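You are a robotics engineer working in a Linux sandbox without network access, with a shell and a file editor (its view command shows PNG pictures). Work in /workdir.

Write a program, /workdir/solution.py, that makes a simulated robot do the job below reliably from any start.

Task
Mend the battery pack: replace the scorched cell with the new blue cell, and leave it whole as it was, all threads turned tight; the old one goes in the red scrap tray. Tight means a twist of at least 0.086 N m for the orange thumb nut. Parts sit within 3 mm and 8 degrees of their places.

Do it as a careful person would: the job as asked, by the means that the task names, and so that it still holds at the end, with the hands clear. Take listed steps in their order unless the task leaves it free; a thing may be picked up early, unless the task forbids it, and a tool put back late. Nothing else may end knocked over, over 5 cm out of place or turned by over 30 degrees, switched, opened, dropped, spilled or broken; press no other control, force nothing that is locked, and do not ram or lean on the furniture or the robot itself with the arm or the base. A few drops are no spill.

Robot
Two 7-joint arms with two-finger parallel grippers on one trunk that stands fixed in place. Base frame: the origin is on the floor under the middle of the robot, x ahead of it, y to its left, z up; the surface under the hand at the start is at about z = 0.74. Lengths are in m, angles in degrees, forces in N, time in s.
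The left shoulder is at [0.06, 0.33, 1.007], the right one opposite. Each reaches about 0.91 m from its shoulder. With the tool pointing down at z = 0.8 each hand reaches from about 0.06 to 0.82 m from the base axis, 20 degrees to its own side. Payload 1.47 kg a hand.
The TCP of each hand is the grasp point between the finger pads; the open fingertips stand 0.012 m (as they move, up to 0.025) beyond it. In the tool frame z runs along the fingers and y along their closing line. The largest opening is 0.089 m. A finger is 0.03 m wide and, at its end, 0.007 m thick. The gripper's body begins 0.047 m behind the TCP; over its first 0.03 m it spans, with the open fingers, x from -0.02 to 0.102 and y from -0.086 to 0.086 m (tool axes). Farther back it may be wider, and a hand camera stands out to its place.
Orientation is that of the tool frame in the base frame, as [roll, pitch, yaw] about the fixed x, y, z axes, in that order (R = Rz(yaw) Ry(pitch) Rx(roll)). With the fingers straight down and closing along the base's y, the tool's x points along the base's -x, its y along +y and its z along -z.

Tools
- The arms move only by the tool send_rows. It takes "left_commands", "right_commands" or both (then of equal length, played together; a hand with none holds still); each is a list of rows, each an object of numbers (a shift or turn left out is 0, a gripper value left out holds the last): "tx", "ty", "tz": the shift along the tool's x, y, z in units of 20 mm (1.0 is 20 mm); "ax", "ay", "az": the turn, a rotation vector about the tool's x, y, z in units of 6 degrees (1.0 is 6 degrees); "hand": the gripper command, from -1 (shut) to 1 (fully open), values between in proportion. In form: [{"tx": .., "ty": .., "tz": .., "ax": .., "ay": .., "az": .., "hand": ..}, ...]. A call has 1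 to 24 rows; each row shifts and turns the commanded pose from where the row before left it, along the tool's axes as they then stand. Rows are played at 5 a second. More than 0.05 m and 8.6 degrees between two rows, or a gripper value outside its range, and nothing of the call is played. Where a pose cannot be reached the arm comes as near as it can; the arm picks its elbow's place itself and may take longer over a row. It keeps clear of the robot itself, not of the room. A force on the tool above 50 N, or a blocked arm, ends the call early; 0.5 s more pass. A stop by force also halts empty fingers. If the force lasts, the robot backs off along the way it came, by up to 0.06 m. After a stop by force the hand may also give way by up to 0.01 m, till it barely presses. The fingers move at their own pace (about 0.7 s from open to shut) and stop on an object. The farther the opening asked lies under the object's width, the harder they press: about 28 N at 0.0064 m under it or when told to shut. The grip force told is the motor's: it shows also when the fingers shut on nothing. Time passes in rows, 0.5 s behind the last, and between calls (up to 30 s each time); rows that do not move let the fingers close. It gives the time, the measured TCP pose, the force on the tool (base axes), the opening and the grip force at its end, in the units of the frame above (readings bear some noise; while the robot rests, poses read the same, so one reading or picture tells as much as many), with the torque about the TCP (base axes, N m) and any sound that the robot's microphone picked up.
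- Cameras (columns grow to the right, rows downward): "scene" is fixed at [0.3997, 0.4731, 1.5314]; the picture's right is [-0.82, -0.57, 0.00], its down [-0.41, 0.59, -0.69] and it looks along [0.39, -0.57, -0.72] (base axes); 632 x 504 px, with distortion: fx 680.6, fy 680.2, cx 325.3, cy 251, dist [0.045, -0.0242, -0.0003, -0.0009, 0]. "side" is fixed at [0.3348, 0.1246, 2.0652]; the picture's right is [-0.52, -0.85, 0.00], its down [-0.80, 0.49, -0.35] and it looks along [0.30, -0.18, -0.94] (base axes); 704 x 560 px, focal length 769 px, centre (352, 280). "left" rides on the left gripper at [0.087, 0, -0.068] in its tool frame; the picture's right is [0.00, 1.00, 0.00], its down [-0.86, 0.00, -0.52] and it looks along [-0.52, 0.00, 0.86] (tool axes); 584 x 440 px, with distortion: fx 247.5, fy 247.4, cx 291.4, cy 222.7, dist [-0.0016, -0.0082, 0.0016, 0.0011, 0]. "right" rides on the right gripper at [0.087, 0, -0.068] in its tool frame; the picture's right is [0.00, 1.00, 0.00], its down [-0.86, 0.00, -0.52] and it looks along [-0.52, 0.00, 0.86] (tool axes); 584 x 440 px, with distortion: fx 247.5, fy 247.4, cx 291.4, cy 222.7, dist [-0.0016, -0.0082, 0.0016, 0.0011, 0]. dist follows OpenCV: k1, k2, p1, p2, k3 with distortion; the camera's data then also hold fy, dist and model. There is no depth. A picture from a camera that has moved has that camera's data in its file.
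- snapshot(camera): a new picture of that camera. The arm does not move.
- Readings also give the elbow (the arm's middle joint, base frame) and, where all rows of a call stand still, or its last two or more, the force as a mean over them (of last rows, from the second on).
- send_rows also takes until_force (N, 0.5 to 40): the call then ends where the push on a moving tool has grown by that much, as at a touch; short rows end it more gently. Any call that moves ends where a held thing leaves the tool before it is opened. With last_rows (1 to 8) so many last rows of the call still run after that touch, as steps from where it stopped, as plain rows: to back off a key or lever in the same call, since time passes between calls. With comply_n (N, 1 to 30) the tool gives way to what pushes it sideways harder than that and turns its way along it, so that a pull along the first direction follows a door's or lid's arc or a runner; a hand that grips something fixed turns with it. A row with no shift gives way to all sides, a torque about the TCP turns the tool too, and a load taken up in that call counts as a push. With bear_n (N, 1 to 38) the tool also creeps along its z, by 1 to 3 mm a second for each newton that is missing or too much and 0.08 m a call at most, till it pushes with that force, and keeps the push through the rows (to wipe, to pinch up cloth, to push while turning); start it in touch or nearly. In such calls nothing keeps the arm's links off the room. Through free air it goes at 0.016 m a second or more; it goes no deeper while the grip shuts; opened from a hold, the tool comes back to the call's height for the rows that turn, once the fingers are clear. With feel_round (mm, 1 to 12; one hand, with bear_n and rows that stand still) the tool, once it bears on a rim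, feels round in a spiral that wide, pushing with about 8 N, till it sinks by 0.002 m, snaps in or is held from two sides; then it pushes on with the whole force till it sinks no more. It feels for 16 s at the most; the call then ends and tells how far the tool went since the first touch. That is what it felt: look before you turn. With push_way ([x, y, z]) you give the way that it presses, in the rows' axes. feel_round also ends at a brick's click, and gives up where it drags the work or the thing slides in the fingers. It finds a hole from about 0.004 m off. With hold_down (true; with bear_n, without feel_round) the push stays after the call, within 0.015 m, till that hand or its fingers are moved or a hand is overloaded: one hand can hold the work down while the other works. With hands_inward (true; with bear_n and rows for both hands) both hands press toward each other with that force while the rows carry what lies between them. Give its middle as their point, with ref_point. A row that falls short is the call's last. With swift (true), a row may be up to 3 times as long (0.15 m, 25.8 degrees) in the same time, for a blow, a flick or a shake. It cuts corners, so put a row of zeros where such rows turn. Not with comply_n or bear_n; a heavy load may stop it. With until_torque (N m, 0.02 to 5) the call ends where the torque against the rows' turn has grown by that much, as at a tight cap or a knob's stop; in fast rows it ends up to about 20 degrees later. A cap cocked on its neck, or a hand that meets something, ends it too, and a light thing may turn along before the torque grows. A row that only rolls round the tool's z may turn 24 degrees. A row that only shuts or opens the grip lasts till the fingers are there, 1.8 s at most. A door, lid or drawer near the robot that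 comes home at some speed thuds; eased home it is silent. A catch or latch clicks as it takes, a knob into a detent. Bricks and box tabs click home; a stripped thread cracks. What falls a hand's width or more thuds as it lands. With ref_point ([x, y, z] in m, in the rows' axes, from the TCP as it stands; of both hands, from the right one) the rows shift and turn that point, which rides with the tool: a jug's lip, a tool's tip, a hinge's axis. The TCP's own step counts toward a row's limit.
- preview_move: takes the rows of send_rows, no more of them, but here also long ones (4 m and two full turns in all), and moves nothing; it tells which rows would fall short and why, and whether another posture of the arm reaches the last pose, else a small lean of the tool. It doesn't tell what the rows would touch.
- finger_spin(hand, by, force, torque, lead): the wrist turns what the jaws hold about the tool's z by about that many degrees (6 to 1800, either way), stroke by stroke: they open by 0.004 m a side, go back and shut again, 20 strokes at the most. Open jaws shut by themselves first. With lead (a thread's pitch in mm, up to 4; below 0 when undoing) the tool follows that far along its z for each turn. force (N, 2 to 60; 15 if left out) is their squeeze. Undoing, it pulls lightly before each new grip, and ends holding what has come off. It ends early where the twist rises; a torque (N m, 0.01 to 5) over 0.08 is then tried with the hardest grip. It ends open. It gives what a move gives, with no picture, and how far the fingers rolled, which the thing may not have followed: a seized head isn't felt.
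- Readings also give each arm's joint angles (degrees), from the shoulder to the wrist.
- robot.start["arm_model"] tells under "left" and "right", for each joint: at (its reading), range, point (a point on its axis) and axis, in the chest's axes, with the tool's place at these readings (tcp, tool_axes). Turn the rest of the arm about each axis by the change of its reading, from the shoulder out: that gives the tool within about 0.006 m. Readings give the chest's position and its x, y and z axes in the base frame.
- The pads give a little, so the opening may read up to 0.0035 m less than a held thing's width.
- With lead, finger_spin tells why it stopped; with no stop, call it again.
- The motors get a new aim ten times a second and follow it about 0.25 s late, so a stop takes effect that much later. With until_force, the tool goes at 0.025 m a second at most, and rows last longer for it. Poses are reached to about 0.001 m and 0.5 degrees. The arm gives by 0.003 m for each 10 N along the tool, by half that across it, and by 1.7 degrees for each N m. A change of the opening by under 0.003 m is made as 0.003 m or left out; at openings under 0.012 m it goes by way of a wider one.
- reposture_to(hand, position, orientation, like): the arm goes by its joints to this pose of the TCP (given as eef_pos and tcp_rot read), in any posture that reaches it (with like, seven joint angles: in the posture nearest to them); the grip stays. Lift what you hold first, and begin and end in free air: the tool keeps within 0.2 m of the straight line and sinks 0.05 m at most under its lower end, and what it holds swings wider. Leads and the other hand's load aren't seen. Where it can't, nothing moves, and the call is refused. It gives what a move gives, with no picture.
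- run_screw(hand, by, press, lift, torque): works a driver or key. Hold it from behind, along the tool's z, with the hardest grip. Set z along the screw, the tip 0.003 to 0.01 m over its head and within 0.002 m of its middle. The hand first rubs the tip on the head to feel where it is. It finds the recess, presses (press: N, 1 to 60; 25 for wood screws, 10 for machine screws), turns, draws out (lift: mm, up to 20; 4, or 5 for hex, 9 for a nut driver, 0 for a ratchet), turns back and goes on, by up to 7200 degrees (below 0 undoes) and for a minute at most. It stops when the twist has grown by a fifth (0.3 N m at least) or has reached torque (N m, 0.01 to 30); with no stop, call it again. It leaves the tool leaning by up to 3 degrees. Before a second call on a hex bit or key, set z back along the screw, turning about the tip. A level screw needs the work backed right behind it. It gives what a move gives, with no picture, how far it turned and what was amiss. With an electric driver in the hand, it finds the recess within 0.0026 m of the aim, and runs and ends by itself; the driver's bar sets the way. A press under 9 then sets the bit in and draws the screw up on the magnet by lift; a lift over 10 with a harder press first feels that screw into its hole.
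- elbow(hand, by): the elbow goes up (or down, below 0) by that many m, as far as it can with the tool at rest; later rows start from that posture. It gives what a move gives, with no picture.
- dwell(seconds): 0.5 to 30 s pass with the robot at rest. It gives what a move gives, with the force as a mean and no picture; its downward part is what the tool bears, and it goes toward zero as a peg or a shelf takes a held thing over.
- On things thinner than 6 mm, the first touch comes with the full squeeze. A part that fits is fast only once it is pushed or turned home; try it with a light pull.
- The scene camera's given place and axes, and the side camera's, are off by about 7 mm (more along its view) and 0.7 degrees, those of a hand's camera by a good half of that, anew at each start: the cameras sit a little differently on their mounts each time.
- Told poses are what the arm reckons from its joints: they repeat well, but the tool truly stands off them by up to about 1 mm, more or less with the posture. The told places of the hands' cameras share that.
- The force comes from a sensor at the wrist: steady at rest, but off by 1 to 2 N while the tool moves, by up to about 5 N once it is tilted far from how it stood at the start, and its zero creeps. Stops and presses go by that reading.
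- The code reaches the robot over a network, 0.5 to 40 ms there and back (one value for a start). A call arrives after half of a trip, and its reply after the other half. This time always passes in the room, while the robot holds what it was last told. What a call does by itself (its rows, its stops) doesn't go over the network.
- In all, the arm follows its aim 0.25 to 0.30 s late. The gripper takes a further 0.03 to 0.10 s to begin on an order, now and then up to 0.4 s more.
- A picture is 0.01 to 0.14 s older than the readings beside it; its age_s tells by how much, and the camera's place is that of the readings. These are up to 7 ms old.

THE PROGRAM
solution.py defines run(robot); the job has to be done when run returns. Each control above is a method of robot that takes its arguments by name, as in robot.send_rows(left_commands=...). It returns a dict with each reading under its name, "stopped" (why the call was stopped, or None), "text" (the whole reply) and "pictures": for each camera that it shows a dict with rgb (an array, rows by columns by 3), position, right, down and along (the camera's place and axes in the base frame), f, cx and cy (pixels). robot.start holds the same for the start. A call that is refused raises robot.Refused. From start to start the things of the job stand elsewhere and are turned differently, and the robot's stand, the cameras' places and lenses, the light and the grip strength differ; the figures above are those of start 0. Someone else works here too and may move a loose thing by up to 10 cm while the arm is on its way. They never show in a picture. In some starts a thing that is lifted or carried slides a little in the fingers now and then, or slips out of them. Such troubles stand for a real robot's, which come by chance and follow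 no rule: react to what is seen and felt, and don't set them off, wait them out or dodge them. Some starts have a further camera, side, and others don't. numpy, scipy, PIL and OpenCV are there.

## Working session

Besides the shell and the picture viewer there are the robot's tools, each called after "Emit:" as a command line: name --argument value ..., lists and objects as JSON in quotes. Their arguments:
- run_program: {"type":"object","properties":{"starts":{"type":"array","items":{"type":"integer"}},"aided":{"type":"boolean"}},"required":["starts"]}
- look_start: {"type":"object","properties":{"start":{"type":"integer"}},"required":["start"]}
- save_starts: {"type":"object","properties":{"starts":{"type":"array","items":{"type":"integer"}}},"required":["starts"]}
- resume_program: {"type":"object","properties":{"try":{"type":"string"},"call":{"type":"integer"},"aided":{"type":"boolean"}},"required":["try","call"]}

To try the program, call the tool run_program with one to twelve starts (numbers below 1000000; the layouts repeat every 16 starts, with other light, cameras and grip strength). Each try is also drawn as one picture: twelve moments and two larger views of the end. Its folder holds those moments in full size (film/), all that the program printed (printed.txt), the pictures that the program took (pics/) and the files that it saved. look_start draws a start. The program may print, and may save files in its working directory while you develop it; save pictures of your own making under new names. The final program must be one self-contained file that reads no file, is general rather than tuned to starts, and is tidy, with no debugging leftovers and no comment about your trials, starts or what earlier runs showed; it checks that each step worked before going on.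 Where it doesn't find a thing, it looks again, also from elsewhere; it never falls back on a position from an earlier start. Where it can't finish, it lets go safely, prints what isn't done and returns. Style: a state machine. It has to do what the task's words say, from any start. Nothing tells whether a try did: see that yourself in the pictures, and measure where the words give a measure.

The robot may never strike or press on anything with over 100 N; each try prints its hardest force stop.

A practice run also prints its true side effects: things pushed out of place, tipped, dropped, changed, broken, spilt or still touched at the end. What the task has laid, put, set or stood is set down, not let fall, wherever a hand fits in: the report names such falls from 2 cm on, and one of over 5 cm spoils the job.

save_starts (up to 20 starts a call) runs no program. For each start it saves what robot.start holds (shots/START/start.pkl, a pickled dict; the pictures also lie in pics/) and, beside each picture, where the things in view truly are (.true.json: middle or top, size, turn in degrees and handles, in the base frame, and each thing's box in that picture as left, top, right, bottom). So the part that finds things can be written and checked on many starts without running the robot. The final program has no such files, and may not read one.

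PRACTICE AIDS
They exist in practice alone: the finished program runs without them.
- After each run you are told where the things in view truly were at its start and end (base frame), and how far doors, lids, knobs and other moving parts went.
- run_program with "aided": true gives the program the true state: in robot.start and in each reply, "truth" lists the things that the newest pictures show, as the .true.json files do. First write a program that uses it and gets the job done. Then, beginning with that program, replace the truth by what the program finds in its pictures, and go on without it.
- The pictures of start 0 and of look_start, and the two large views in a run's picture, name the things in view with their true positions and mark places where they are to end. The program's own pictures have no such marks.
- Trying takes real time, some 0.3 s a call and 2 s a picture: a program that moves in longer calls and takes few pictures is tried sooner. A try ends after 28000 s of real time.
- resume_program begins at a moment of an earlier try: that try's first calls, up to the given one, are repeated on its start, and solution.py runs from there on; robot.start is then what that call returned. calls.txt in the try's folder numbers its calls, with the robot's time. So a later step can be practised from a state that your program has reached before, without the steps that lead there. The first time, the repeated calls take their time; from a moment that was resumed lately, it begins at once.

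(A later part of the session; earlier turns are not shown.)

```bash
cd /workdir; cat src/b_vision.py src/c_arm.py
```

```text
# ---------------------------------------------------------------------------------- vision

MAT_COLOUR = np.array([120.0, 155.0, 185.0], np.float32)    # pictures are balanced to this
MAP_STEP = 0.002
EDGE_NOISE = 0.6                                            # pixels

# The mix of red, green and blue that falls across an outline; any change counts for the rest.
EDGE_SIGNAL = {"orange": (1.0, 0.0, -1.0), "red": (1.0, -0.8, 0.0), "green": (-0.6, 1.0, -0.45),
               "blue": (-1.4, 0.0, 1.0), "grey": (1.0, 0.0, 0.0)}

# How far a fit may move a pose: shifts along, then turns (radians) about, x, y and z.
ON_TABLE = np.array([0.05, 0.05, 1e-4, 1e-4, 1e-4, 0.3])
MOUNT_SLACK = np.array([0.006, 0.006, 0.006, 0.01, 0.01, 0.01])
POSTURE_SLACK = np.array([0.0004, 0.0004, 0.0004, 0.0006, 0.0006, 0.0006])


def colour_masks(image):
    red, green, blue = (image[..., i] + 2.0 for i in range(3))
    bright, cool = np.maximum(np.maximum(red, green), blue), np.log(blue / red)
    warm = (green > 0.46 * red) & (green < 1.06 * red)
    masks = {
        "orange": warm & (((red - blue > 70) & (cool < -0.3)) | ((red > 35) & (cool < -0.9))),
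        "red": (red > 45) & (green <= 0.46 * red) & (blue < 0.55 * red),
        "green": (green > 1.3 * red) & (green > 1.15 * blue) & (green > 25),
        "blue": (cool > 0.66) & (green > 1.4 * red) & (blue > 0.95 * green) & (blue > 35),
        "mat": (cool >= 0.26) & (cool <= 0.66) & (blue > green) & (bright > 78),
        "grey": np.abs(cool) < 0.3,
    }
    plain = ~(masks["orange"] | masks["red"] | masks["green"] | masks["blue"] | masks["mat"])
    masks["brown"] = plain & (cool < -0.1) & (bright < 150)
    masks["dark"] = plain & (cool >= -0.3) & (bright < 165)
    masks.update({colour: filled(masks[colour]) for colour in ("red", "green", "blue")})
    return masks


def filled(mask):
    """The convex hulls of a mask's patches, which takes in labels, pads and end caps."""
    closed = cv2.morphologyEx(mask.astype(np.uint8), cv2.MORPH_CLOSE, np.ones((5, 5), np.uint8))
    for contour in cv2.findContours(closed, cv2.RETR_EXTERNAL, cv2.CHAIN_APPROX_SIMPLE)[0]:
        cv2.fillConvexPoly(closed, cv2.convexHull(contour), 1)
    return closed > 0


def sample(image, pixels):
    """Interpolated values at a two-dimensional array of pixels."""
    return cv2.remap(image.astype(np.float32, copy=False), pixels.astype(np.float32), None,
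                     cv2.INTER_LINEAR)


class View:
    """A hand camera's picture, undistorted and balanced, with the pose it was taken from."""

    def __init__(self, picture, tool, opening, mount):
        self.tool, self.mount = tool, mount
        self.focal = np.array([picture["f"], picture.get("fy", picture["f"])])
        self.centre = np.array([picture["cx"], picture["cy"]])
        matrix = np.vstack([np.c_[np.diag(self.focal), self.centre], [0.0, 0.0, 1.0]])
        rgb = cv2.undistort(np.ascontiguousarray(picture["rgb"]), matrix,
                            np.array(picture.get("dist", np.zeros(5)), float))
        image = cv2.GaussianBlur(rgb.astype(np.float32), (0, 0), 0.7)
        self.image = image * (MAT_COLOUR / self.mat_colour(image))
        self.masks = colour_masks(self.image)
        self.hand = placed(tool, finger_boxes(opening) + [palm_box(0.04)])

    @staticmethod
    def mat_colour(image):
        pixels = image[::4, ::4].reshape(-1, 3)
        red, green, blue = pixels.T
        bluish = (blue > 1.12 * red) & (green > 1.05 * red) & (blue > 60)
        return np.median(pixels[bluish], axis=0) if bluish.sum() > 200 else MAT_COLOUR

    @property
    def camera(self):
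        return self.tool @ self.mount

    def project(self, points, camera=None):
        local = transform(inverse(self.camera if camera is None else camera), points)
        return local[:, :2] / np.maximum(local[:, 2:], 0.005) * self.focal + self.centre

    def sees(self, points, blockers=(), margin=0.0015):
        """Which points lie in the picture with neither the hand nor a blocker before them."""
        pixels = self.project(points)
        seen = np.all((pixels > 8) & (pixels < np.array(self.image.shape[1::-1]) - 9), axis=1)
        for box in [*self.hand, *blockers]:
            into = inverse(box.pose)
            eye = transform(into, self.camera[:3, 3])
            ray = transform(into, points[seen]) - eye + 1e-12
            a, b = (box.low - margin - eye) / ray, (box.high + margin - eye) / ray
            enter, leave = np.minimum(a, b).max(axis=1), np.maximum(a, b).min(axis=1)
            seen[seen] = (enter > leave) | (enter > 1.0) | (leave < 0.0)
        return seen

    def values(self, image, points):
        return sample(image, self.project(points)[None])[0]


def outline(view, camera, points, step=2.0):
    """Points along the silhouette of a convex body, with their outward normals in the picture."""
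    pixels = view.project(points, camera).clip(-2000.0, 2500.0)
    first = cv2.convexHull(pixels.astype(np.float32), returnPoints=False)[:, 0]
    second = np.roll(first, -1)
    sides = pixels[second] - pixels[first]
    lengths = np.linalg.norm(sides, axis=1) + 1e-9
    ends = np.r_[0.0, np.cumsum(lengths)]
    along = np.arange(0.0, ends[-1], step)
    side = np.searchsorted(ends, along, "right") - 1
    share = ((along - ends[side]) / lengths[side])[:, None]
    normals = np.c_[sides[side, 1], -sides[side, 0]] / lengths[side, None]
    return points[first[side]] * (1 - share) + points[second[side]] * share, normals


def edge_offsets(view, pixels, normals, colour, reach):
    """How far along each normal the colour ends, in pixels; NaN where it has no such edge."""
    steps = np.arange(-reach - 4.0, reach + 4.1, 0.5)
    lines = pixels[:, None] + steps[None, :, None] * normals[:, None]
    profile = sample(view.image, lines)
    change = profile[:, 6:-8] - profile[:, 8:-6]
    slope = change @ EDGE_SIGNAL[colour] if colour in EDGE_SIGNAL else np.linalg.norm(change, axis=2)
    before, peak, after, steps = slope[:, :-2], slope[:, 1:-1], slope[:, 2:], steps[8:-8]
    edge = (peak > 5.0) & (peak >= before) & (peak >= after)
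    if colour is not None:
        coloured = sample(view.masks[colour], lines) > 0.5
        edge &= coloured[:, :-16] | coloured[:, 3:-13]
        if colour not in ("grey", "dark", "green"):     # top faces, whose flanks look alike
            edge &= ~coloured[:, 13:-3]
    offsets = steps + 0.25 * (before - after) / np.minimum(before - 2 * peak + after, -1e-6)
    best = np.argmax(edge * peak * np.exp(-0.5 * (steps / reach) ** 2), axis=1)
    return np.where(edge, offsets, np.nan)[np.arange(len(pixels)), best]


def measure(view, camera, pieces, pose, blockers, reach):
    """Visible outline points, their offsets from the picture's edges, how a shift of each point
    changes its offset, and the share of the outline that is visible."""
    found, total = [], 0
    for piece in pieces:
        points, normals = outline(view, camera, transform(pose, piece.points))
        coloured = transform(inverse(pose), points)[:, 2] < piece.coloured_up_to
        seen = coloured & view.sees(points, blockers)
        total += coloured.sum()
        if seen.any():
            points, normals = points[seen], normals[seen]
            offsets = edge_offsets(view, view.project(points, camera), normals, piece.colour, reach)
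            local, scaled = transform(inverse(camera), points), normals * view.focal
            slope = np.c_[scaled, -(scaled * local[:, :2]).sum(axis=1) / local[:, 2]] / local[:, 2:]
            found.append((points, offsets, slope @ camera[:3, :3].T))
    if not found:
        return np.zeros((0, 3)), np.zeros(0), np.zeros((0, 3)), 0.0
    points, offsets, slopes = (np.concatenate(column) for column in zip(*found))
    return points, offsets, slopes, len(points) / total


class Fit(namedtuple("Fit", "pose mount support visible")):
    """A fitted pose; `support` is the least share, over the views, of visible outline that
    lies on an edge, and `visible` the share of the outline that the best view shows."""

    def holds(self, support=0.6, visible=0.2):
        return self.support >= support and self.visible >= visible


def fit(views, pieces, pose, slack, blockers=lambda pose, view: (), reach=8.0, pivot=None,
        calibrate=False):
    """Fit a pose, and with `calibrate` the camera's mount too, to the edges in the views."""
    spread = np.r_[slack, MOUNT_SLACK if calibrate else np.full(6, 1e-7),
                   np.tile(POSTURE_SLACK, len(views))]
    prior = np.diag((EDGE_NOISE / spread) ** 2)
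    state = np.zeros(len(spread))
    pivot = frame(pose[:3, 3]) if pivot is None else pivot

    def lever(points, slopes, about, along):
        return np.c_[slopes @ along, np.cross(points - about[:3, 3], slopes) @ along]

    for span in [*np.round(np.geomspace(reach, 2.0, 5)), 2.0]:
        trial, mount = nudged(pose, state[:6], pivot), nudged(views[0].mount, state[6:12])
        jacobians, gaps, support, visible = [], [], [], []
        for i, view in enumerate(views):
            own = slice(12 + 6 * i, 18 + 6 * i)
            tool = nudged(view.tool, state[own])
            camera = tool @ mount
            points, offsets, slopes, share = measure(view, camera, pieces, trial,
                                                     blockers(trial, view), span)
            if share > 0.08:
                support.append(np.mean(np.abs(offsets) < 0.9))
            visible.append(share)
            good = np.isfinite(offsets)
            points, slopes = points[good], slopes[good]
            jacobian = np.zeros((len(points), len(state)))
            jacobian[:, :6] = lever(points, slopes, pivot @ frame(state[:3]), pivot[:3, :3])
            jacobian[:, 6:12] = -lever(points, slopes, camera, tool[:3, :3])
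            jacobian[:, own] = -lever(points, slopes, tool, np.eye(3))
            jacobians.append(jacobian)
            gaps.append(offsets[good])
        jacobian, gap, step = np.vstack(jacobians), np.concatenate(gaps), np.zeros(len(state))
        for width in np.geomspace(span, max(0.35, span / 6), 6):
            weighted = jacobian.T / (1 + ((gap - jacobian @ step) / width) ** 2)
            step = np.linalg.solve(weighted @ jacobian + prior, weighted @ gap - prior @ state)
        state += step
    return Fit(nudged(pose, state[:6], pivot), nudged(views[0].mount, state[6:12]),
               min(support, default=0.0), max(visible))


def map_grid(area):
    xs, ys = (np.arange(low, high, MAP_STEP) for low, high in area)
    return np.stack(np.meshgrid(xs, ys, indexing="ij"), axis=-1)


def evidence(view, scores, grid, height, blockers):
    """A picture of scores laid onto a level plane; 0 where the plane can't be seen."""
    points = np.c_[grid.reshape(-1, 2), np.full(grid[..., 0].size, height)]
    pixels = view.project(points).reshape(grid.shape).clip(-10.0, 2000.0)
    return sample(scores, pixels) * view.sees(points, blockers).reshape(grid.shape[:2])


def footprint_kernel(length, width, yaw, is_round, rim=0.006):
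    """Weights that reward a footprint full of evidence and a rim free of it."""
    half = int((np.hypot(length, width) / 2 + 2 * rim) / MAP_STEP)
    offsets = np.moveaxis(np.mgrid[-half:half + 1, -half:half + 1], 0, -1) * MAP_STEP
    local = offsets @ turn("z", yaw)[:2, :2]
    if is_round:
        outside = np.linalg.norm(local, axis=-1) - width / 2
    else:
        outside = (np.abs(local) - (length / 2, width / 2)).max(axis=-1)
    body, around = outside < 0.0, (outside > MAP_STEP) & (outside < MAP_STEP + rim)
    return (body / body.sum() - 0.7 * around / around.sum()).astype(np.float32)


def guesses(view, thing, area, blockers, count=10):
    """The likeliest poses of an upright thing on the table, from its colour seen from above."""
    body = thing.pieces[0]
    mask = view.masks[body.colour]
    scores = np.where(mask, 1.0, -1.0)
    if len(thing.boxes) > 1:        # the holder's plate may lie behind its own load
        scores[~mask & ~view.masks["mat"]] = 0.0
    grid = map_grid(area)
    bottom, top = body.points[:, 2].min(), min(body.points[:, 2].max(), body.coloured_up_to)
    plan = np.minimum(*(evidence(view, scores, grid, TABLE + bottom + share * (top - bottom), blockers)
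                        for share in (0.15, 0.85)))
    yaws = [0.0] if thing.round else np.arange(-180.0, 0.0, 5.0)
    match = np.stack([cv2.filter2D(plan, -1, footprint_kernel(thing.length, thing.width, yaw, thing.round))
                      for yaw in yaws])
    best, poses = match.max(axis=0), []
    while len(poses) < count and best.max() > 0.4:
        i, j = np.unravel_index(best.argmax(), best.shape)
        poses.append(frame((*grid[i, j], TABLE)) @ turn("z", yaws[match[:, i, j].argmax()]))
        best[np.linalg.norm(grid - grid[i, j], axis=-1) < max(0.02, 0.6 * thing.length)] = 0.0
    return poses


# ------------------------------------------------------------------------------------ arms

class Setback(Exception):
    """A step didn't work; the state machine may try it again."""


class Arm:
    """One arm with its gripper and camera.

    Headings are counted so that the wrist stays within its range: times `sign`, they run from
    the camera facing the robot, round the inner side, to the camera facing the robot again.
    """

    HEADINGS = (-162.0, 138.0)

    def __init__(self, robot, side):
        self.robot, self.side = robot, side
        self.sign = 1.0 if side == "left" else -1.0
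        self.reading = robot.start
        self.shoulder = np.add(robot.start["chest position"], robot.start["arm_model"][side]["point"][0])
        self.aim = self.pose
        picture = robot.start["pictures"][side]
        axes = Rotation.from_matrix(np.column_stack([picture[k] for k in ("right", "down", "along")]))
        self.mount = inverse(self.pose) @ frame(picture["position"], axes.as_matrix())
        self.calibrated = False
        self.held = None
        self.grasp = None       # the held thing's pose in the tool frame

    def read(self, name):
        return self.reading[f"{self.side}_{name}"]

    @property
    def pose(self):
        return frame(self.read("eef_pos"),
                     Rotation.from_euler("xyz", self.read("tcp_rot"), degrees=True).as_matrix())

    @property
    def opening(self):
        return self.read("gripper_width")

    @property
    def carry_height(self):
        """The TCP height at which the fingers and what they hold pass over everything."""
        below = 0.026
        if self.held is not None:
            below = max(below, transform(self.grasp, box_points(self.held.boxes[0]))[:, 2].max())
        return CARRY_LEVEL + below

    def heading(self, pose):
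        angle = self.sign * np.degrees(np.arctan2(pose[0, 1], -pose[1, 1]))
        return self.sign * ((angle + 195.0) % 360.0 - 195.0)

    def stretch(self, pose):
        """The distance from shoulder to wrist that a pose needs at the least."""
        offset = pose[:3, 3] - 0.247 * pose[:3, 2] - self.shoulder
        axial = offset @ pose[:3, 2]
        return float(np.hypot(axial, np.linalg.norm(offset - axial * pose[:3, 2]) - 0.076))

    def reaches(self, pose, stretch=MAX_STRETCH):
        low, high = self.HEADINGS
        return low <= self.sign * self.heading(pose) <= high and self.stretch(pose) <= stretch

    def drawn_in(self, pose):
        """The pose, brought towards the shoulder until it is within reach."""
        inward = np.r_[(self.shoulder - pose[:3, 3])[:2], 0.0]
        step = frame(0.002 * inward / np.linalg.norm(inward))
        for _ in range(300):
            if self.stretch(pose) <= MAX_STRETCH + 0.004:
                break
            pose = step @ pose
        return pose

    def look(self):
        picture = self.robot.snapshot(camera=self.side)["pictures"][self.side]
        return View(picture, self.pose, self.opening, self.mount)

    def play(self, rows, **options):
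        """Send rows; returns why they were stopped, or None."""
        for first in range(0, len(rows), 24):
            self.reading = self.robot.send_rows(
                **{f"{self.side}_commands": rows[first:first + 24]}, **options)
            if self.reading["stopped"]:
                break
        self.aim = self.pose
        if self.held is not None and self.opening < 0.6 * min(self.held.width, self.held.height):
            lost, self.held = self.held, None
            lost.place, lost.pose = Place.LOST, self.pose @ self.grasp
            raise Setback(f"the {lost.name} slipped out of the fingers")
        return self.reading["stopped"]

    def rows_to(self, goal, step):
        first, last = self.heading(self.aim), self.heading(goal)
        lean = Rotation.from_matrix([(turn("z", -first) @ self.aim)[:3, :3], (turn("z", -last) @ goal)[:3, :3]])
        change = (lean[0].inv() * lean[1]).as_rotvec()
        shift = goal[:3, 3] - self.aim[:3, 3]
        count = int(max(np.linalg.norm(shift) / step,
                        (abs(last - first) + np.degrees(np.linalg.norm(change))) / 8.0)) + 1
        rows, before = [], self.aim
        for share in np.arange(1, count + 1) / count:
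            after = (frame(self.aim[:3, 3] + share * shift) @ turn("z", first + share * (last - first))
                     @ frame(axes=(lean[0] * Rotation.from_rotvec(share * change)).as_matrix()))
            delta = inverse(before) @ after
            values = np.r_[delta[:3, 3] / 0.02, Rotation.from_matrix(delta[:3, :3]).as_rotvec(degrees=True) / 6]
            rows.append(dict(zip(("tx", "ty", "tz", "ax", "ay", "az"), values.tolist())))
            before = after
        return rows

    def move(self, goal, step=0.035):
        """Go straight to a pose through free air."""
        stopped = self.play(self.rows_to(goal, step) + [{"tx": 0.0}])
        error = np.linalg.norm(self.pose[:3, 3] - goal[:3, 3])
        if stopped or error > 0.008 or angle_between(self.pose, goal) > 3.0:
            raise Setback(f"the {self.side} hand didn't get where it was sent")
        if error < 0.0012:
            self.aim = frame(goal[:3, 3] + 0.4 * (self.pose[:3, 3] - goal[:3, 3]), self.pose[:3, :3])

    def feel(self, goal, force, step=0.004):
        """Go straight towards a pose until something resists; returns whether it did."""
        return bool(self.play(self.rows_to(goal, step) + [{"tx": 0.0}], until_force=force))

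    def rise_to(self, height):
        if self.pose[2, 3] < height - 0.002:
            self.move(self.drawn_in(raised(self.pose, height - self.pose[2, 3])), step=0.025)

    def travel(self, goal):
        """Go up to the carrying height, across, and down to a pose."""
        height = self.carry_height
        self.rise_to(height)
        if abs(self.read("joint angles")[4]) > 20.0 and apart(self.pose, goal) > 0.05:
            self.lift_elbow()
        if goal[2, 3] < height - 0.002:
            self.move(self.drawn_in(raised(goal, height - goal[2, 3])))
        self.move(goal, step=0.025)

    def lift_elbow(self):
        """The elbow drifts outwards as the wrist turns, which takes the shoulder to its limit."""
        self.reading = self.robot.elbow(hand=self.side, by=0.3)
        self.aim = self.pose

    def roll(self, angle, feed=0.0):
        """Turn about the tool's axis, clockwise from above, and sink by `feed` on the way."""
        count = int(np.ceil(abs(angle) / 23.9))
        self.play([{"az": angle / count / 6, "tz": feed / count / 0.02}] * count)

    def twist_after(self, angle):
        """Turn a little and read the twist at rest, where the sensor is steady."""
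        self.play([{"az": angle / 6}, {"az": 0.0}, {"az": 0.0}])
        return self.read("moment")[2]

    def fingers(self, opening):
        aim = self.aim
        self.play([{"hand": float(np.clip(2 * opening / MAX_OPENING - 1, -1.0, 1.0))}])
        if np.linalg.norm(aim[:3, 3] - self.pose[:3, 3]) < 0.001:
            self.aim = aim

    def stand_by(self):
        """Wait beside the work. Going there by the joints keeps the elbow in, clear of the walls."""
        position, heading = (0.33, 0.33 * self.sign, 1.06), -150.0
        if apart(self.pose, frame(position)) > 0.02:
            self.rise_to(0.98)
            self.reading = self.robot.reposture_to(
                hand=self.side, position=list(position), orientation=[180.0, 0.0, heading * self.sign],
                like=[0.0, -35.0, 0.0, 135.0, 0.0, 80.0, heading])
            self.aim = self.pose
```

```bash
cd /workdir; cat src/d_job.py
```

```text
# ------------------------------------------------------------------------------ workbench

class Bench:
    """What is known of the table and the things on it, and the looking that keeps it true."""

    def __init__(self, robot):
        self.arms = [Arm(robot, "left"), Arm(robot, "right")]
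        self.holder, self.scrap = make_holder(), make_scrap_tray()
        self.cover, self.board = make_cover(), make_board()
        self.nuts = [make_nut(-STUD_X), make_nut(STUD_X)]
        self.new_cell, self.old_cell = make_new_cell(), make_old_cell()
        self.parts = [*self.nuts, self.cover, self.board, self.new_cell, self.old_cell]
        self.grid = map_grid(WORK_AREA)
        self.bare = np.zeros(self.grid.shape[:2], bool)     # where the bare mat has been seen

    def use(self, arm):
        for other in self.arms:
            if other is not arm:
                other.stand_by()
        return arm

    def pose_of(self, thing):
        if thing.place is Place.PACK:
            return self.holder.pose @ thing.seat
        for arm in self.arms:
            if arm.held is thing:
                return arm.pose @ arm.grasp
        return thing.pose

    def load(self, pose, but=()):
        """Boxes round what the holder carries, were it at `pose`."""
        boxes = placed(pose, self.holder.boxes[1:])
        for part in self.parts:
            if part.place is Place.PACK and part not in but:
                boxes += placed(pose @ part.seat, part.boxes)
        return boxes

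    def standing(self, but=None):
        """Boxes round every known thing on the table."""
        boxes = []
        if but is not self.holder and self.holder.pose is not None:
            boxes += placed(self.holder.pose, self.holder.boxes[:1]) + self.load(self.holder.pose, [but])
        for thing in (self.scrap, *self.parts):
            if thing is not but and thing.place in (Place.TABLE, Place.SCRAP) and thing.pose is not None:
                boxes += placed(thing.pose, thing.boxes if thing is not self.scrap else tray_boxes(thing))
        return boxes

    def obstacles(self, but=None):
        return np.vstack([box_points(box) for box in self.standing(but)])

    def in_hand(self, view):
        return [box for arm in self.arms if arm.held is not None and arm.mount is view.mount
                for box in placed(view.tool @ arm.grasp, arm.held.boxes)]

    def fit_standing(self, views, thing, start, reach=6.0):
        """Fit a thing that stands on the table or on a tray's floor."""
        others = self.standing(thing)

        def blockers(pose, view):
            return others + self.in_hand(view) + (self.load(pose) if thing is self.holder else [])

        if thing in (self.holder, self.scrap):
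            trusted = any(arm.calibrated and arm.mount is views[0].mount for arm in self.arms)
            slack = ON_TABLE + (0.0, 0.0, 0.0 if trusted else 0.005, 0.0, 0.0, 0.0)
            return fit(views, thing.pieces, raised(start, TABLE - start[2, 3]), slack, blockers, reach)
        loose = fit(views, thing.pieces, start, ON_TABLE + (0.0, 0.0, 0.002, 0.0, 0.0, 0.0), blockers, reach)
        floor = TABLE + (TRAY_FLOOR if loose.pose[2, 3] > TABLE + TRAY_FLOOR / 2 else 0.0)
        return fit(views, thing.pieces, raised(loose.pose, floor - loose.pose[2, 3]), ON_TABLE, blockers, 4.0)

    def spot(self, view, thing):
        """Look for a thing in one view, nearest its last place first; notes where it is."""
        def starts():
            if thing.pose is None:
                yield from guesses(view, thing, WORK_AREA, self.standing(thing) + self.in_hand(view))
                return
            if abs(thing.pose[2, 3] - TABLE) < 0.01:
                yield thing.pose
            area = [(max(low, middle - 0.25), min(high, middle + 0.25))
                    for middle, (low, high) in zip(thing.pose[:2, 3], WORK_AREA)]
            found = guesses(view, thing, area, self.standing(thing) + self.in_hand(view))
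            for pose in sorted(found, key=lambda pose: apart(pose, thing.pose)):
                yield pose if pose[:2, 0] @ thing.pose[:2, 0] >= 0 else pose @ turn("z", 180.0)

        for start in starts():
            result = self.fit_standing([view], thing, start, reach=10.0)
            if result.holds(support=0.6 if thing is self.scrap else 0.7, visible=0.25 if thing is self.holder else 0.4):
                thing.pose = result.pose
                return True
        return False

    def seated_at(self, views, part):
        """Where a part is that sits on or a little over its seat in the pack, or None."""
        seat = self.holder.pose @ part.seat
        others = [box for other in self.parts if other.place is Place.PACK and other is not part
                  and other.seat[2, 3] + other.height > part.seat[2, 3] + part.height
                  for box in placed(self.pose_of(other), other.boxes)]
        slack = np.array([0.002, 0.002, 0.005, 0.01, 0.01, 0.01])
        results = [fit(views, part.pieces, raised(seat, rise), slack, lambda pose, view: others, 5.0)
                   for rise in (0.0, THREAD_LENGTH)]
        result = max(results, key=lambda result: result.support)
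        return result.pose if result.holds(support=0.5) and apart(result.pose, seat) < 0.003 else None

    def stations(self, arm):
        """Poses from which an arm's camera takes in its side of the table."""
        return [arm.drawn_in(hand_pose((x, y * arm.sign, 1.04), heading * arm.sign))
                for x, y, heading in ((0.40, 0.18, -160.0), (0.58, 0.14, -160.0), (0.56, 0.30, -110.0),
                                      (0.50, 0.10, 100.0))]

    def search(self, thing):
        """Look for a thing from above its last place, then all over the table."""
        arms = [arm for arm in self.arms if arm.held is not None] or self.arms
        plan = []
        if thing.pose is not None:
            x, y = thing.pose[:2, 3]
            arm = min(arms, key=lambda arm: arm.stretch(hand_pose((x, y, 1.0), 0.0)))
            plan += [(arm, arm.drawn_in(hand_pose((x, y, 1.0), heading * arm.sign)))
                     for heading in (-160.0, -70.0, 100.0)]
        for arm, pose in plan + [(arm, pose) for arm in arms for pose in self.stations(arm)]:
            self.use(arm).travel(pose)
            if arm.held is None:
                arm.fingers(MAX_OPENING)
            if self.spot(arm.look(), thing):
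                return
        raise Setback(f"the {thing.name} can't be found")

    def calibrate(self, arm):
        """Find how the camera sits on the hand from views all round the closed pack."""
        self.use(arm)
        views, start = [], self.holder.pose
        for heading, height in zip(np.linspace(-158.0, 134.0, 7) * arm.sign,
                                   (0.97, 0.91, 0.94, 0.91, 0.94, 0.91, 0.93)):
            pose = hand_pose((*start[:2, 3], height), heading) @ frame((0.015, 0.0, 0.0))
            arm.travel(arm.drawn_in(pose))
            views.append(arm.look())
        pieces = self.holder.pieces + [Piece(transform(nut.seat, NUT_HEAD), "orange") for nut in self.nuts]
        start = raised(start, TABLE - start[2, 3])
        for reach in (16.0, 4.0):
            result = fit(views, pieces, start, ON_TABLE,
                         lambda pose, view: placed(pose @ self.cover.seat, self.cover.boxes),
                         reach, calibrate=True)
            start = result.pose
            for view in views:
                view.mount = result.mount
        if not result.holds():
            self.search(self.holder)
            raise Setback("the views of the pack don't agree")
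        self.holder.pose, arm.mount, arm.calibrated = result.pose, result.mount, True
        return views

    def mat_evidence(self, view):
        return evidence(view, np.where(view.masks["mat"], 1.0, -1.0), self.grid, TABLE,
                        self.standing() + self.in_hand(view))

    def room_at(self, pose, thing):
        """The width of bare mat round a thing's footprint."""
        room = cv2.distanceTransform(np.pad(self.bare, 1).astype(np.uint8), cv2.DIST_L2, 3)[1:-1, 1:-1]
        cells = (transform(pose, box_points(thing.boxes[0]))[:, :2] - self.grid[0, 0]) / MAP_STEP
        cells = np.clip(np.round(cells).astype(int), 0, np.array(room.shape) - 1)
        return room[cells[:, 0], cells[:, 1]].min() * MAP_STEP

    def check_grasp(self, arm, view):
        """Measure how the held thing sits in the fingers now; it may have slid down or pitched."""
        thing, (shift, pitch) = arm.held, arm.held.play
        pads = view.tool @ frame((0.0, 0.0, PAD_MIDDLE))
        slack = np.array([shift, 0.0005, 0.004, 0.005, pitch, 0.005]) + 2e-5

        def attempt(slide, lean):
            start = nudged(view.tool @ arm.grasp, np.array([0.0, 0.0, slide, 0.0, lean, 0.0]), pads)
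            return fit([view], thing.pieces, start, slack, reach=7.0, pivot=pads)

        result = attempt(0.0, 0.0)
        if not result.holds(support=0.75):
            tries = [attempt(slide, lean) for slide in np.arange(-0.004, min(thing.height, 0.03), 0.004)
                     for lean in {-2 * pitch, 0.0, 2 * pitch}]
            result = max([result, *tries], key=lambda result: result.support)
        if result.holds(support=0.45):
            arm.grasp = inverse(view.tool) @ result.pose


def tray_boxes(tray):
    """The four walls of a tray."""
    half = np.array([tray.length, tray.width]) / 2
    return [Box(turn("z", side), np.array([*low, 0.0]), np.array([*half, tray.height]))
            for side in (0.0, 180.0) for low in (half * (1, -1) - (0.003, 0), half * (-1, 1) - (0, 0.003))]


def clearance(tool, opening, obstacles):
    """The least distance from the hand to a set of points."""
    near = obstacles[np.linalg.norm(obstacles - tool[:3, 3], axis=1) < 0.22]
    boxes = placed(tool, finger_boxes(opening) + [palm_box(0.11)])
    return min(box_distance(box, near).min() for box in boxes) if len(near) else 0.1


# -------------------------------------------------------------------------------- handling

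class Handler:
    """Picking things up, setting them down and fitting them into the pack."""

    def __init__(self, bench):
        self.bench = bench

    def grips(self, thing, pose, pitch, in_pack):
        """The tool poses that grip a thing standing at `pose`."""
        free = thing.round and not (in_pack and thing not in self.bench.nuts)
        return [pose @ hand_pose((0.0, 0.0, thing.grip_height + 0.0003 * pitch - PAD_MIDDLE), heading, pitch)
                @ frame((0.0, 0.0, -PAD_MIDDLE)) for heading in np.arange(0.0, 360.0, 15.0 if free else 180.0)]

    def choose_grip(self, thing, onward):
        """The arm and the grip, in the thing's frame, that suit both ends of its way best.

        `onward(arm, grasp)` tells the stretch needed where the thing is to go."""
        bench, pose = self.bench, self.bench.pose_of(thing)
        obstacles, choices = bench.obstacles(thing), []
        for pitch in (0.0, 10.0, 20.0) if thing in (bench.new_cell, bench.old_cell) else (0.0,):
            for tool in self.grips(thing, pose, pitch, thing.place is Place.PACK):
                room = 0.02 if thing.place is Place.PACK else clearance(tool, thing.opening, obstacles)
                for arm in bench.arms:
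                    if room > 0.002 and arm.reaches(tool, MAX_STRETCH + 0.012):
                        there = onward(arm, inverse(tool) @ pose)
                        cost = (max(arm.stretch(tool), there, 0.56) + 10 * max(0.0, there - MAX_STRETCH)
                                + 0.002 * pitch + 4 * max(0.0, 0.02 - room) + 0.01 * arm.stretch(tool)
                                + 0.00002 * abs(arm.sign * arm.heading(tool) + 120.0))
                        choices.append((cost, arm, inverse(pose) @ tool))
        if not choices:
            raise Setback(f"no hand can get at the {thing.name}")
        return min(choices, key=lambda choice: choice[0])[1:]

    def pack_vantage(self, arm, tool):
        """A pose beside the pack, near the tool pose given, with the plate in plain view."""
        pose = self.bench.holder.pose
        across = pose[:3, 1] * np.sign(pose[:3, 1] @ (arm.shoulder - pose[:3, 3]))
        aside = 0.075 if arm.held is None or arm.held.round else 0.14
        position = (*(pose[:3, 3] + aside * across)[:2], max(arm.carry_height, 0.92))
        poses = [hand_pose(position, yaw_of(pose) + side) for side in (0.0, 180.0)]
        return arm.drawn_in(min(poses, key=lambda pose: abs(arm.heading(pose) - arm.heading(tool))
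                                + 1000 * (not arm.reaches(pose, 1.0))))

    def close_in(self, arm, target, tool_for):
        """Look at a standing thing from two sides, ending at the pose `tool_for()` over it.

        Returns the last view, or None if the thing wasn't where it was expected."""
        bench, before, tool = self.bench, target.pose, tool_for()
        if target is bench.holder:
            vantage = self.pack_vantage(arm, tool)
        else:
            heading = arm.heading(tool)
            vantage = arm.drawn_in(hand_pose((*tool[:2, 3], max(arm.carry_height, tool[2, 3] + 0.04)),
                                             heading - np.sign(heading) * 70.0))
        arm.travel(vantage)
        views = [arm.look()]
        if not bench.spot(views[0], target):
            bench.search(target)
            return None
        if apart(target.pose, before) > 0.02:
            return None
        if arm.held is not None:
            bench.check_grasp(arm, views[0])
        arm.travel(arm.drawn_in(tool_for()))
        views.append(arm.look())
        result = bench.fit_standing(views, target, target.pose)
        if not result.holds(support=0.55):
            return None
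        target.pose = result.pose
        return views[1]

    def view_pack(self, arm):
        """Look at the pack from where the hand is and from beside it; returns the two views."""
        bench, views = self.bench, [arm.look()]
        arm.travel(self.pack_vantage(arm, arm.pose))
        views.append(arm.look())
        before = bench.holder.pose
        if not bench.spot(views[1], bench.holder):
            bench.search(bench.holder)
        if apart(bench.holder.pose, before) > 0.005:
            return self.view_pack(arm)
        return views

    def rise_over_seat(self, arm, part):
        """How far over its seat a part is seen to sit; it counts as lost if it isn't there."""
        bench = self.bench
        pose = bench.seated_at(self.view_pack(arm), part)
        if pose is None:
            part.pose, part.place = bench.pose_of(part), Place.LOST
            raise Setback(f"the {part.name} doesn't show in its place")
        return pose[2, 3] - bench.pose_of(part)[2, 3]

    def hover_height(self, thing):
        """How far over its grip the hand waits, with the fingertips clear of everything."""
        top = STUD_TOP + 0.005 - thing.seat[2, 3] if thing.place is Place.PACK else thing.height
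        return top + 0.040 - thing.grip_height

    def reach_for(self, thing, onward=lambda arm, grasp: 0.0):
        """Bring a hand's open fingers round a thing; returns the arm."""
        bench = self.bench
        target = bench.holder if thing.place is Place.PACK else thing
        if target.pose is None or abs(target.pose[2, 3] - TABLE) > 0.01:
            bench.search(target)
        for _ in range(5):
            arm, grip = self.choose_grip(thing, onward)
            bench.use(arm).fingers(thing.opening)
            if self.close_in(arm, target, lambda: raised(bench.pose_of(thing) @ grip, self.hover_height(thing))):
                tool = bench.pose_of(thing) @ grip
                arm.move(raised(tool, self.hover_height(thing) - 0.008))
                arm.feel(tool, force=4.0)
                if arm.pose[2, 3] - tool[2, 3] < 0.002:
                    return arm
                arm.move(raised(tool, self.hover_height(thing)), step=0.01)
        raise Setback(f"the fingers can't be brought round the {thing.name}")

    def grip(self, arm, thing):
        """Shut the fingers on a thing and check that it is between them."""
        arm.fingers(0.0)
        if abs(arm.opening - thing.width) > 0.004:
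            arm.fingers(thing.opening)
            raise Setback(f"the fingers missed the {thing.name}")

    def hold(self, arm, thing):
        """Note that the gripped thing now goes with the hand, centred by the fingers."""
        pose = self.bench.pose_of(thing)
        heading = arm.heading(arm.pose)
        if not thing.round:
            heading += 180.0 * (pose[:2, 0] @ arm.pose[:2, 0] < 0)
        arm.grasp = inverse(arm.pose) @ frame(pose[:3, 3]) @ turn("z", heading)
        arm.grasp[1, 3] = 0.0
        arm.held, thing.place = thing, Place.HAND

    def take(self, thing, onward=lambda arm, grasp: 0.0):
        """Pick a thing up from the table or out of the pack; returns the arm."""
        bench = self.bench
        in_pack = thing.place is Place.PACK
        rise = (STUD_TOP + 0.006 - thing.seat[2, 3]) if in_pack else 0.02
        arm = self.reach_for(thing, onward)
        self.grip(arm, thing)
        self.hold(arm, thing)
        top = raised(arm.pose, rise)
        for _ in range(3):
            if not arm.feel(top, force=6.0):
                if in_pack:
                    bench.check_grasp(arm, arm.look())
                return arm
        self.lower(arm, arm.pose @ frame((0.0, 0.0, rise - (top - arm.pose)[2, 3])))
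        self.let_go(arm, Place.PACK if in_pack else Place.TABLE)
        raise Setback(f"the {thing.name} doesn't come free")

    def lower(self, arm, tool, force=3.0):
        """Lower the hand until what it holds is borne; returns how far above `tool` that is."""
        for _ in range(3):
            before = arm.pose[2, 3]
            touched = arm.feel(raised(tool, -0.006), force, step=0.003)
            gap = arm.pose[2, 3] - tool[2, 3]
            if not touched or gap < 0.002 or before - arm.pose[2, 3] < 0.001:
                break
        return gap

    def let_go(self, arm, place):
        """Open the fingers and lift them clear."""
        thing, pose = arm.held, arm.pose @ arm.grasp
        arm.held, thing.place = None, place
        floor = TABLE + (TRAY_FLOOR if place is Place.SCRAP else 0.0)
        thing.pose = frame((*pose[:2, 3], floor)) @ turn("z", yaw_of(pose))
        arm.fingers(thing.opening)
        arm.move(arm.drawn_in(raised(arm.pose, self.hover_height(thing))), step=0.012)

    def set_down(self, arm, pose, place):
        """Stand the held thing at a pose and see that it stays there."""
        bench, thing = self.bench, arm.held
        tool = pose @ inverse(arm.grasp)
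        arm.travel(arm.drawn_in(raised(tool, 0.035)))
        arm.move(raised(tool, 0.012), step=0.01)
        if self.lower(arm, tool) > 0.005:
            arm.move(arm.drawn_in(raised(tool, 0.05)), step=0.01)
            raise Setback(f"something is in the way of the {thing.name}")
        self.let_go(arm, place)

    def parking_spot(self, arm, arms):
        """A bare spot near the pack for the held thing, where all the arms given get at it."""
        bench, thing = self.bench, arm.held
        obstacles = bench.obstacles(thing)
        wish = bench.holder.pose[:2, 3] + (-0.15, 0.10 * arm.sign)
        spots = bench.grid[::8, ::8][bench.bare[::8, ::8]]
        flip = 180.0 * (arm.grasp[0, 0] < 0)
        headings = np.array([-150.0, -90.0, 90.0] if thing.round else [-90.0, 90.0, -155.0]) * arm.sign
        for margin in (1.0, 0.5):
            for x, y in spots[np.argsort(np.linalg.norm(spots - wish, axis=1))][:500]:
                for heading in headings:
                    pose = frame((x, y, TABLE)) @ turn("z", heading + flip)
                    tool = pose @ inverse(arm.grasp)
                    if (x > 0.32 and arm.reaches(tool) and all(each.stretch(tool) < 0.60 for each in arms)
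                            and box_distance(placed(pose, thing.boxes)[0], obstacles).min() > 0.05 * margin
                            and clearance(tool, thing.opening, obstacles) > 0.015 * margin
                            and bench.room_at(pose, thing) > 0.03 * margin):
                        return pose
        raise Setback(f"there is no room on the table for the {thing.name}")

    def park(self, arm, arms=None):
        """Stand the held thing on a bare spot of the table."""
        bench, thing = self.bench, arm.held
        for _ in range(3):
            pose = self.parking_spot(arm, arms or [arm])
            tool = pose @ inverse(arm.grasp)
            arm.travel(raised(tool, arm.carry_height - tool[2, 3]))
            view = arm.look()
            bench.check_grasp(arm, view)
            taken = cv2.erode((bench.mat_evidence(view) < -0.5).astype(np.uint8), np.ones((5, 5), np.uint8))
            bench.bare &= (taken == 0) | (np.linalg.norm(bench.grid - pose[:2, 3], axis=-1) > 0.11)
            if bench.room_at(pose, thing) > 0.012:
                break
        self.set_down(arm, pose, Place.TABLE)
        if not bench.spot(arm.look(), thing):
            raise Setback(f"the {thing.name} didn't stay where it was put")

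    def seat_pose(self, arm, thing, grasp, lift=0.0):
        """The tool pose that brings a thing, held as `grasp`, to its seat in the pack."""
        seat = raised(self.bench.holder.pose @ thing.seat, lift)
        if thing in self.bench.nuts:
            poses = [frame(seat[:3, 3]) @ turn("z", -150.0 * arm.sign)]
        else:
            poses = [seat @ turn("z", side) for side in ((0.0, 180.0) if thing.round else (0.0,))]
        tools = [pose @ inverse(grasp) for pose in poses]
        return min(tools, key=lambda tool: round(arm.stretch(tool), 3) + 10 * (not arm.reaches(tool, 1.0))
                   + 1e-6 * arm.sign * arm.heading(tool))

    def seat_stretch(self, thing):
        def onward(arm, grasp):
            if thing.round:
                grasp = grasp @ turn("z", yaw_of(inverse(grasp)))
            tool = self.seat_pose(arm, thing, grasp)
            return arm.stretch(tool) if arm.reaches(tool, 1.0) else 1.0
        return onward

    def install(self, thing, mouth, lift=0.0):
        """Fetch a thing and lower it onto its seat; `mouth` is the height, over that, at which it
        meets its guide. Returns the arm, still holding it."""
        bench = self.bench
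        arm = self.take(thing, self.seat_stretch(thing))
        if self.seat_stretch(thing)(arm, arm.grasp) > MAX_STRETCH + 0.012:
            self.park(arm, bench.arms)
            arm = self.take(thing, self.seat_stretch(thing))
        clear = STUD_TOP + 0.006 - thing.seat[2, 3] - lift

        def tool_at(height, shift=(0.0, 0.0)):
            return frame((*shift, 0.0)) @ self.seat_pose(arm, thing, arm.grasp, lift + height)

        for shift in ((0.0, 0.0), (0.0, 0.0), (0.001, 0.0), (-0.001, 0.0), (0.0, 0.001), (0.0, -0.001)):
            view = self.close_in(arm, bench.holder, lambda: tool_at(clear))
            if view is None:
                continue
            bench.check_grasp(arm, view)
            arm.move(tool_at(clear, shift))
            if clear - mouth > 0.012:
                arm.feel(tool_at(mouth + 0.005, shift), force=3.0)
            gap = self.lower(arm, tool_at(0.0, shift))
            if 0.0025 < gap < mouth + 0.003:
                arm.play([{"tx": 0.0}] * 15, bear_n=4.0, comply_n=1.0)
                gap = self.lower(arm, raised(arm.pose, tool_at(0.0)[2, 3] - arm.pose[2, 3]))
            if gap <= 0.0025:
                return arm
            arm.feel(raised(arm.pose, clear - gap), force=8.0)
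        raise Setback(f"the {thing.name} doesn't go onto its seat")
```

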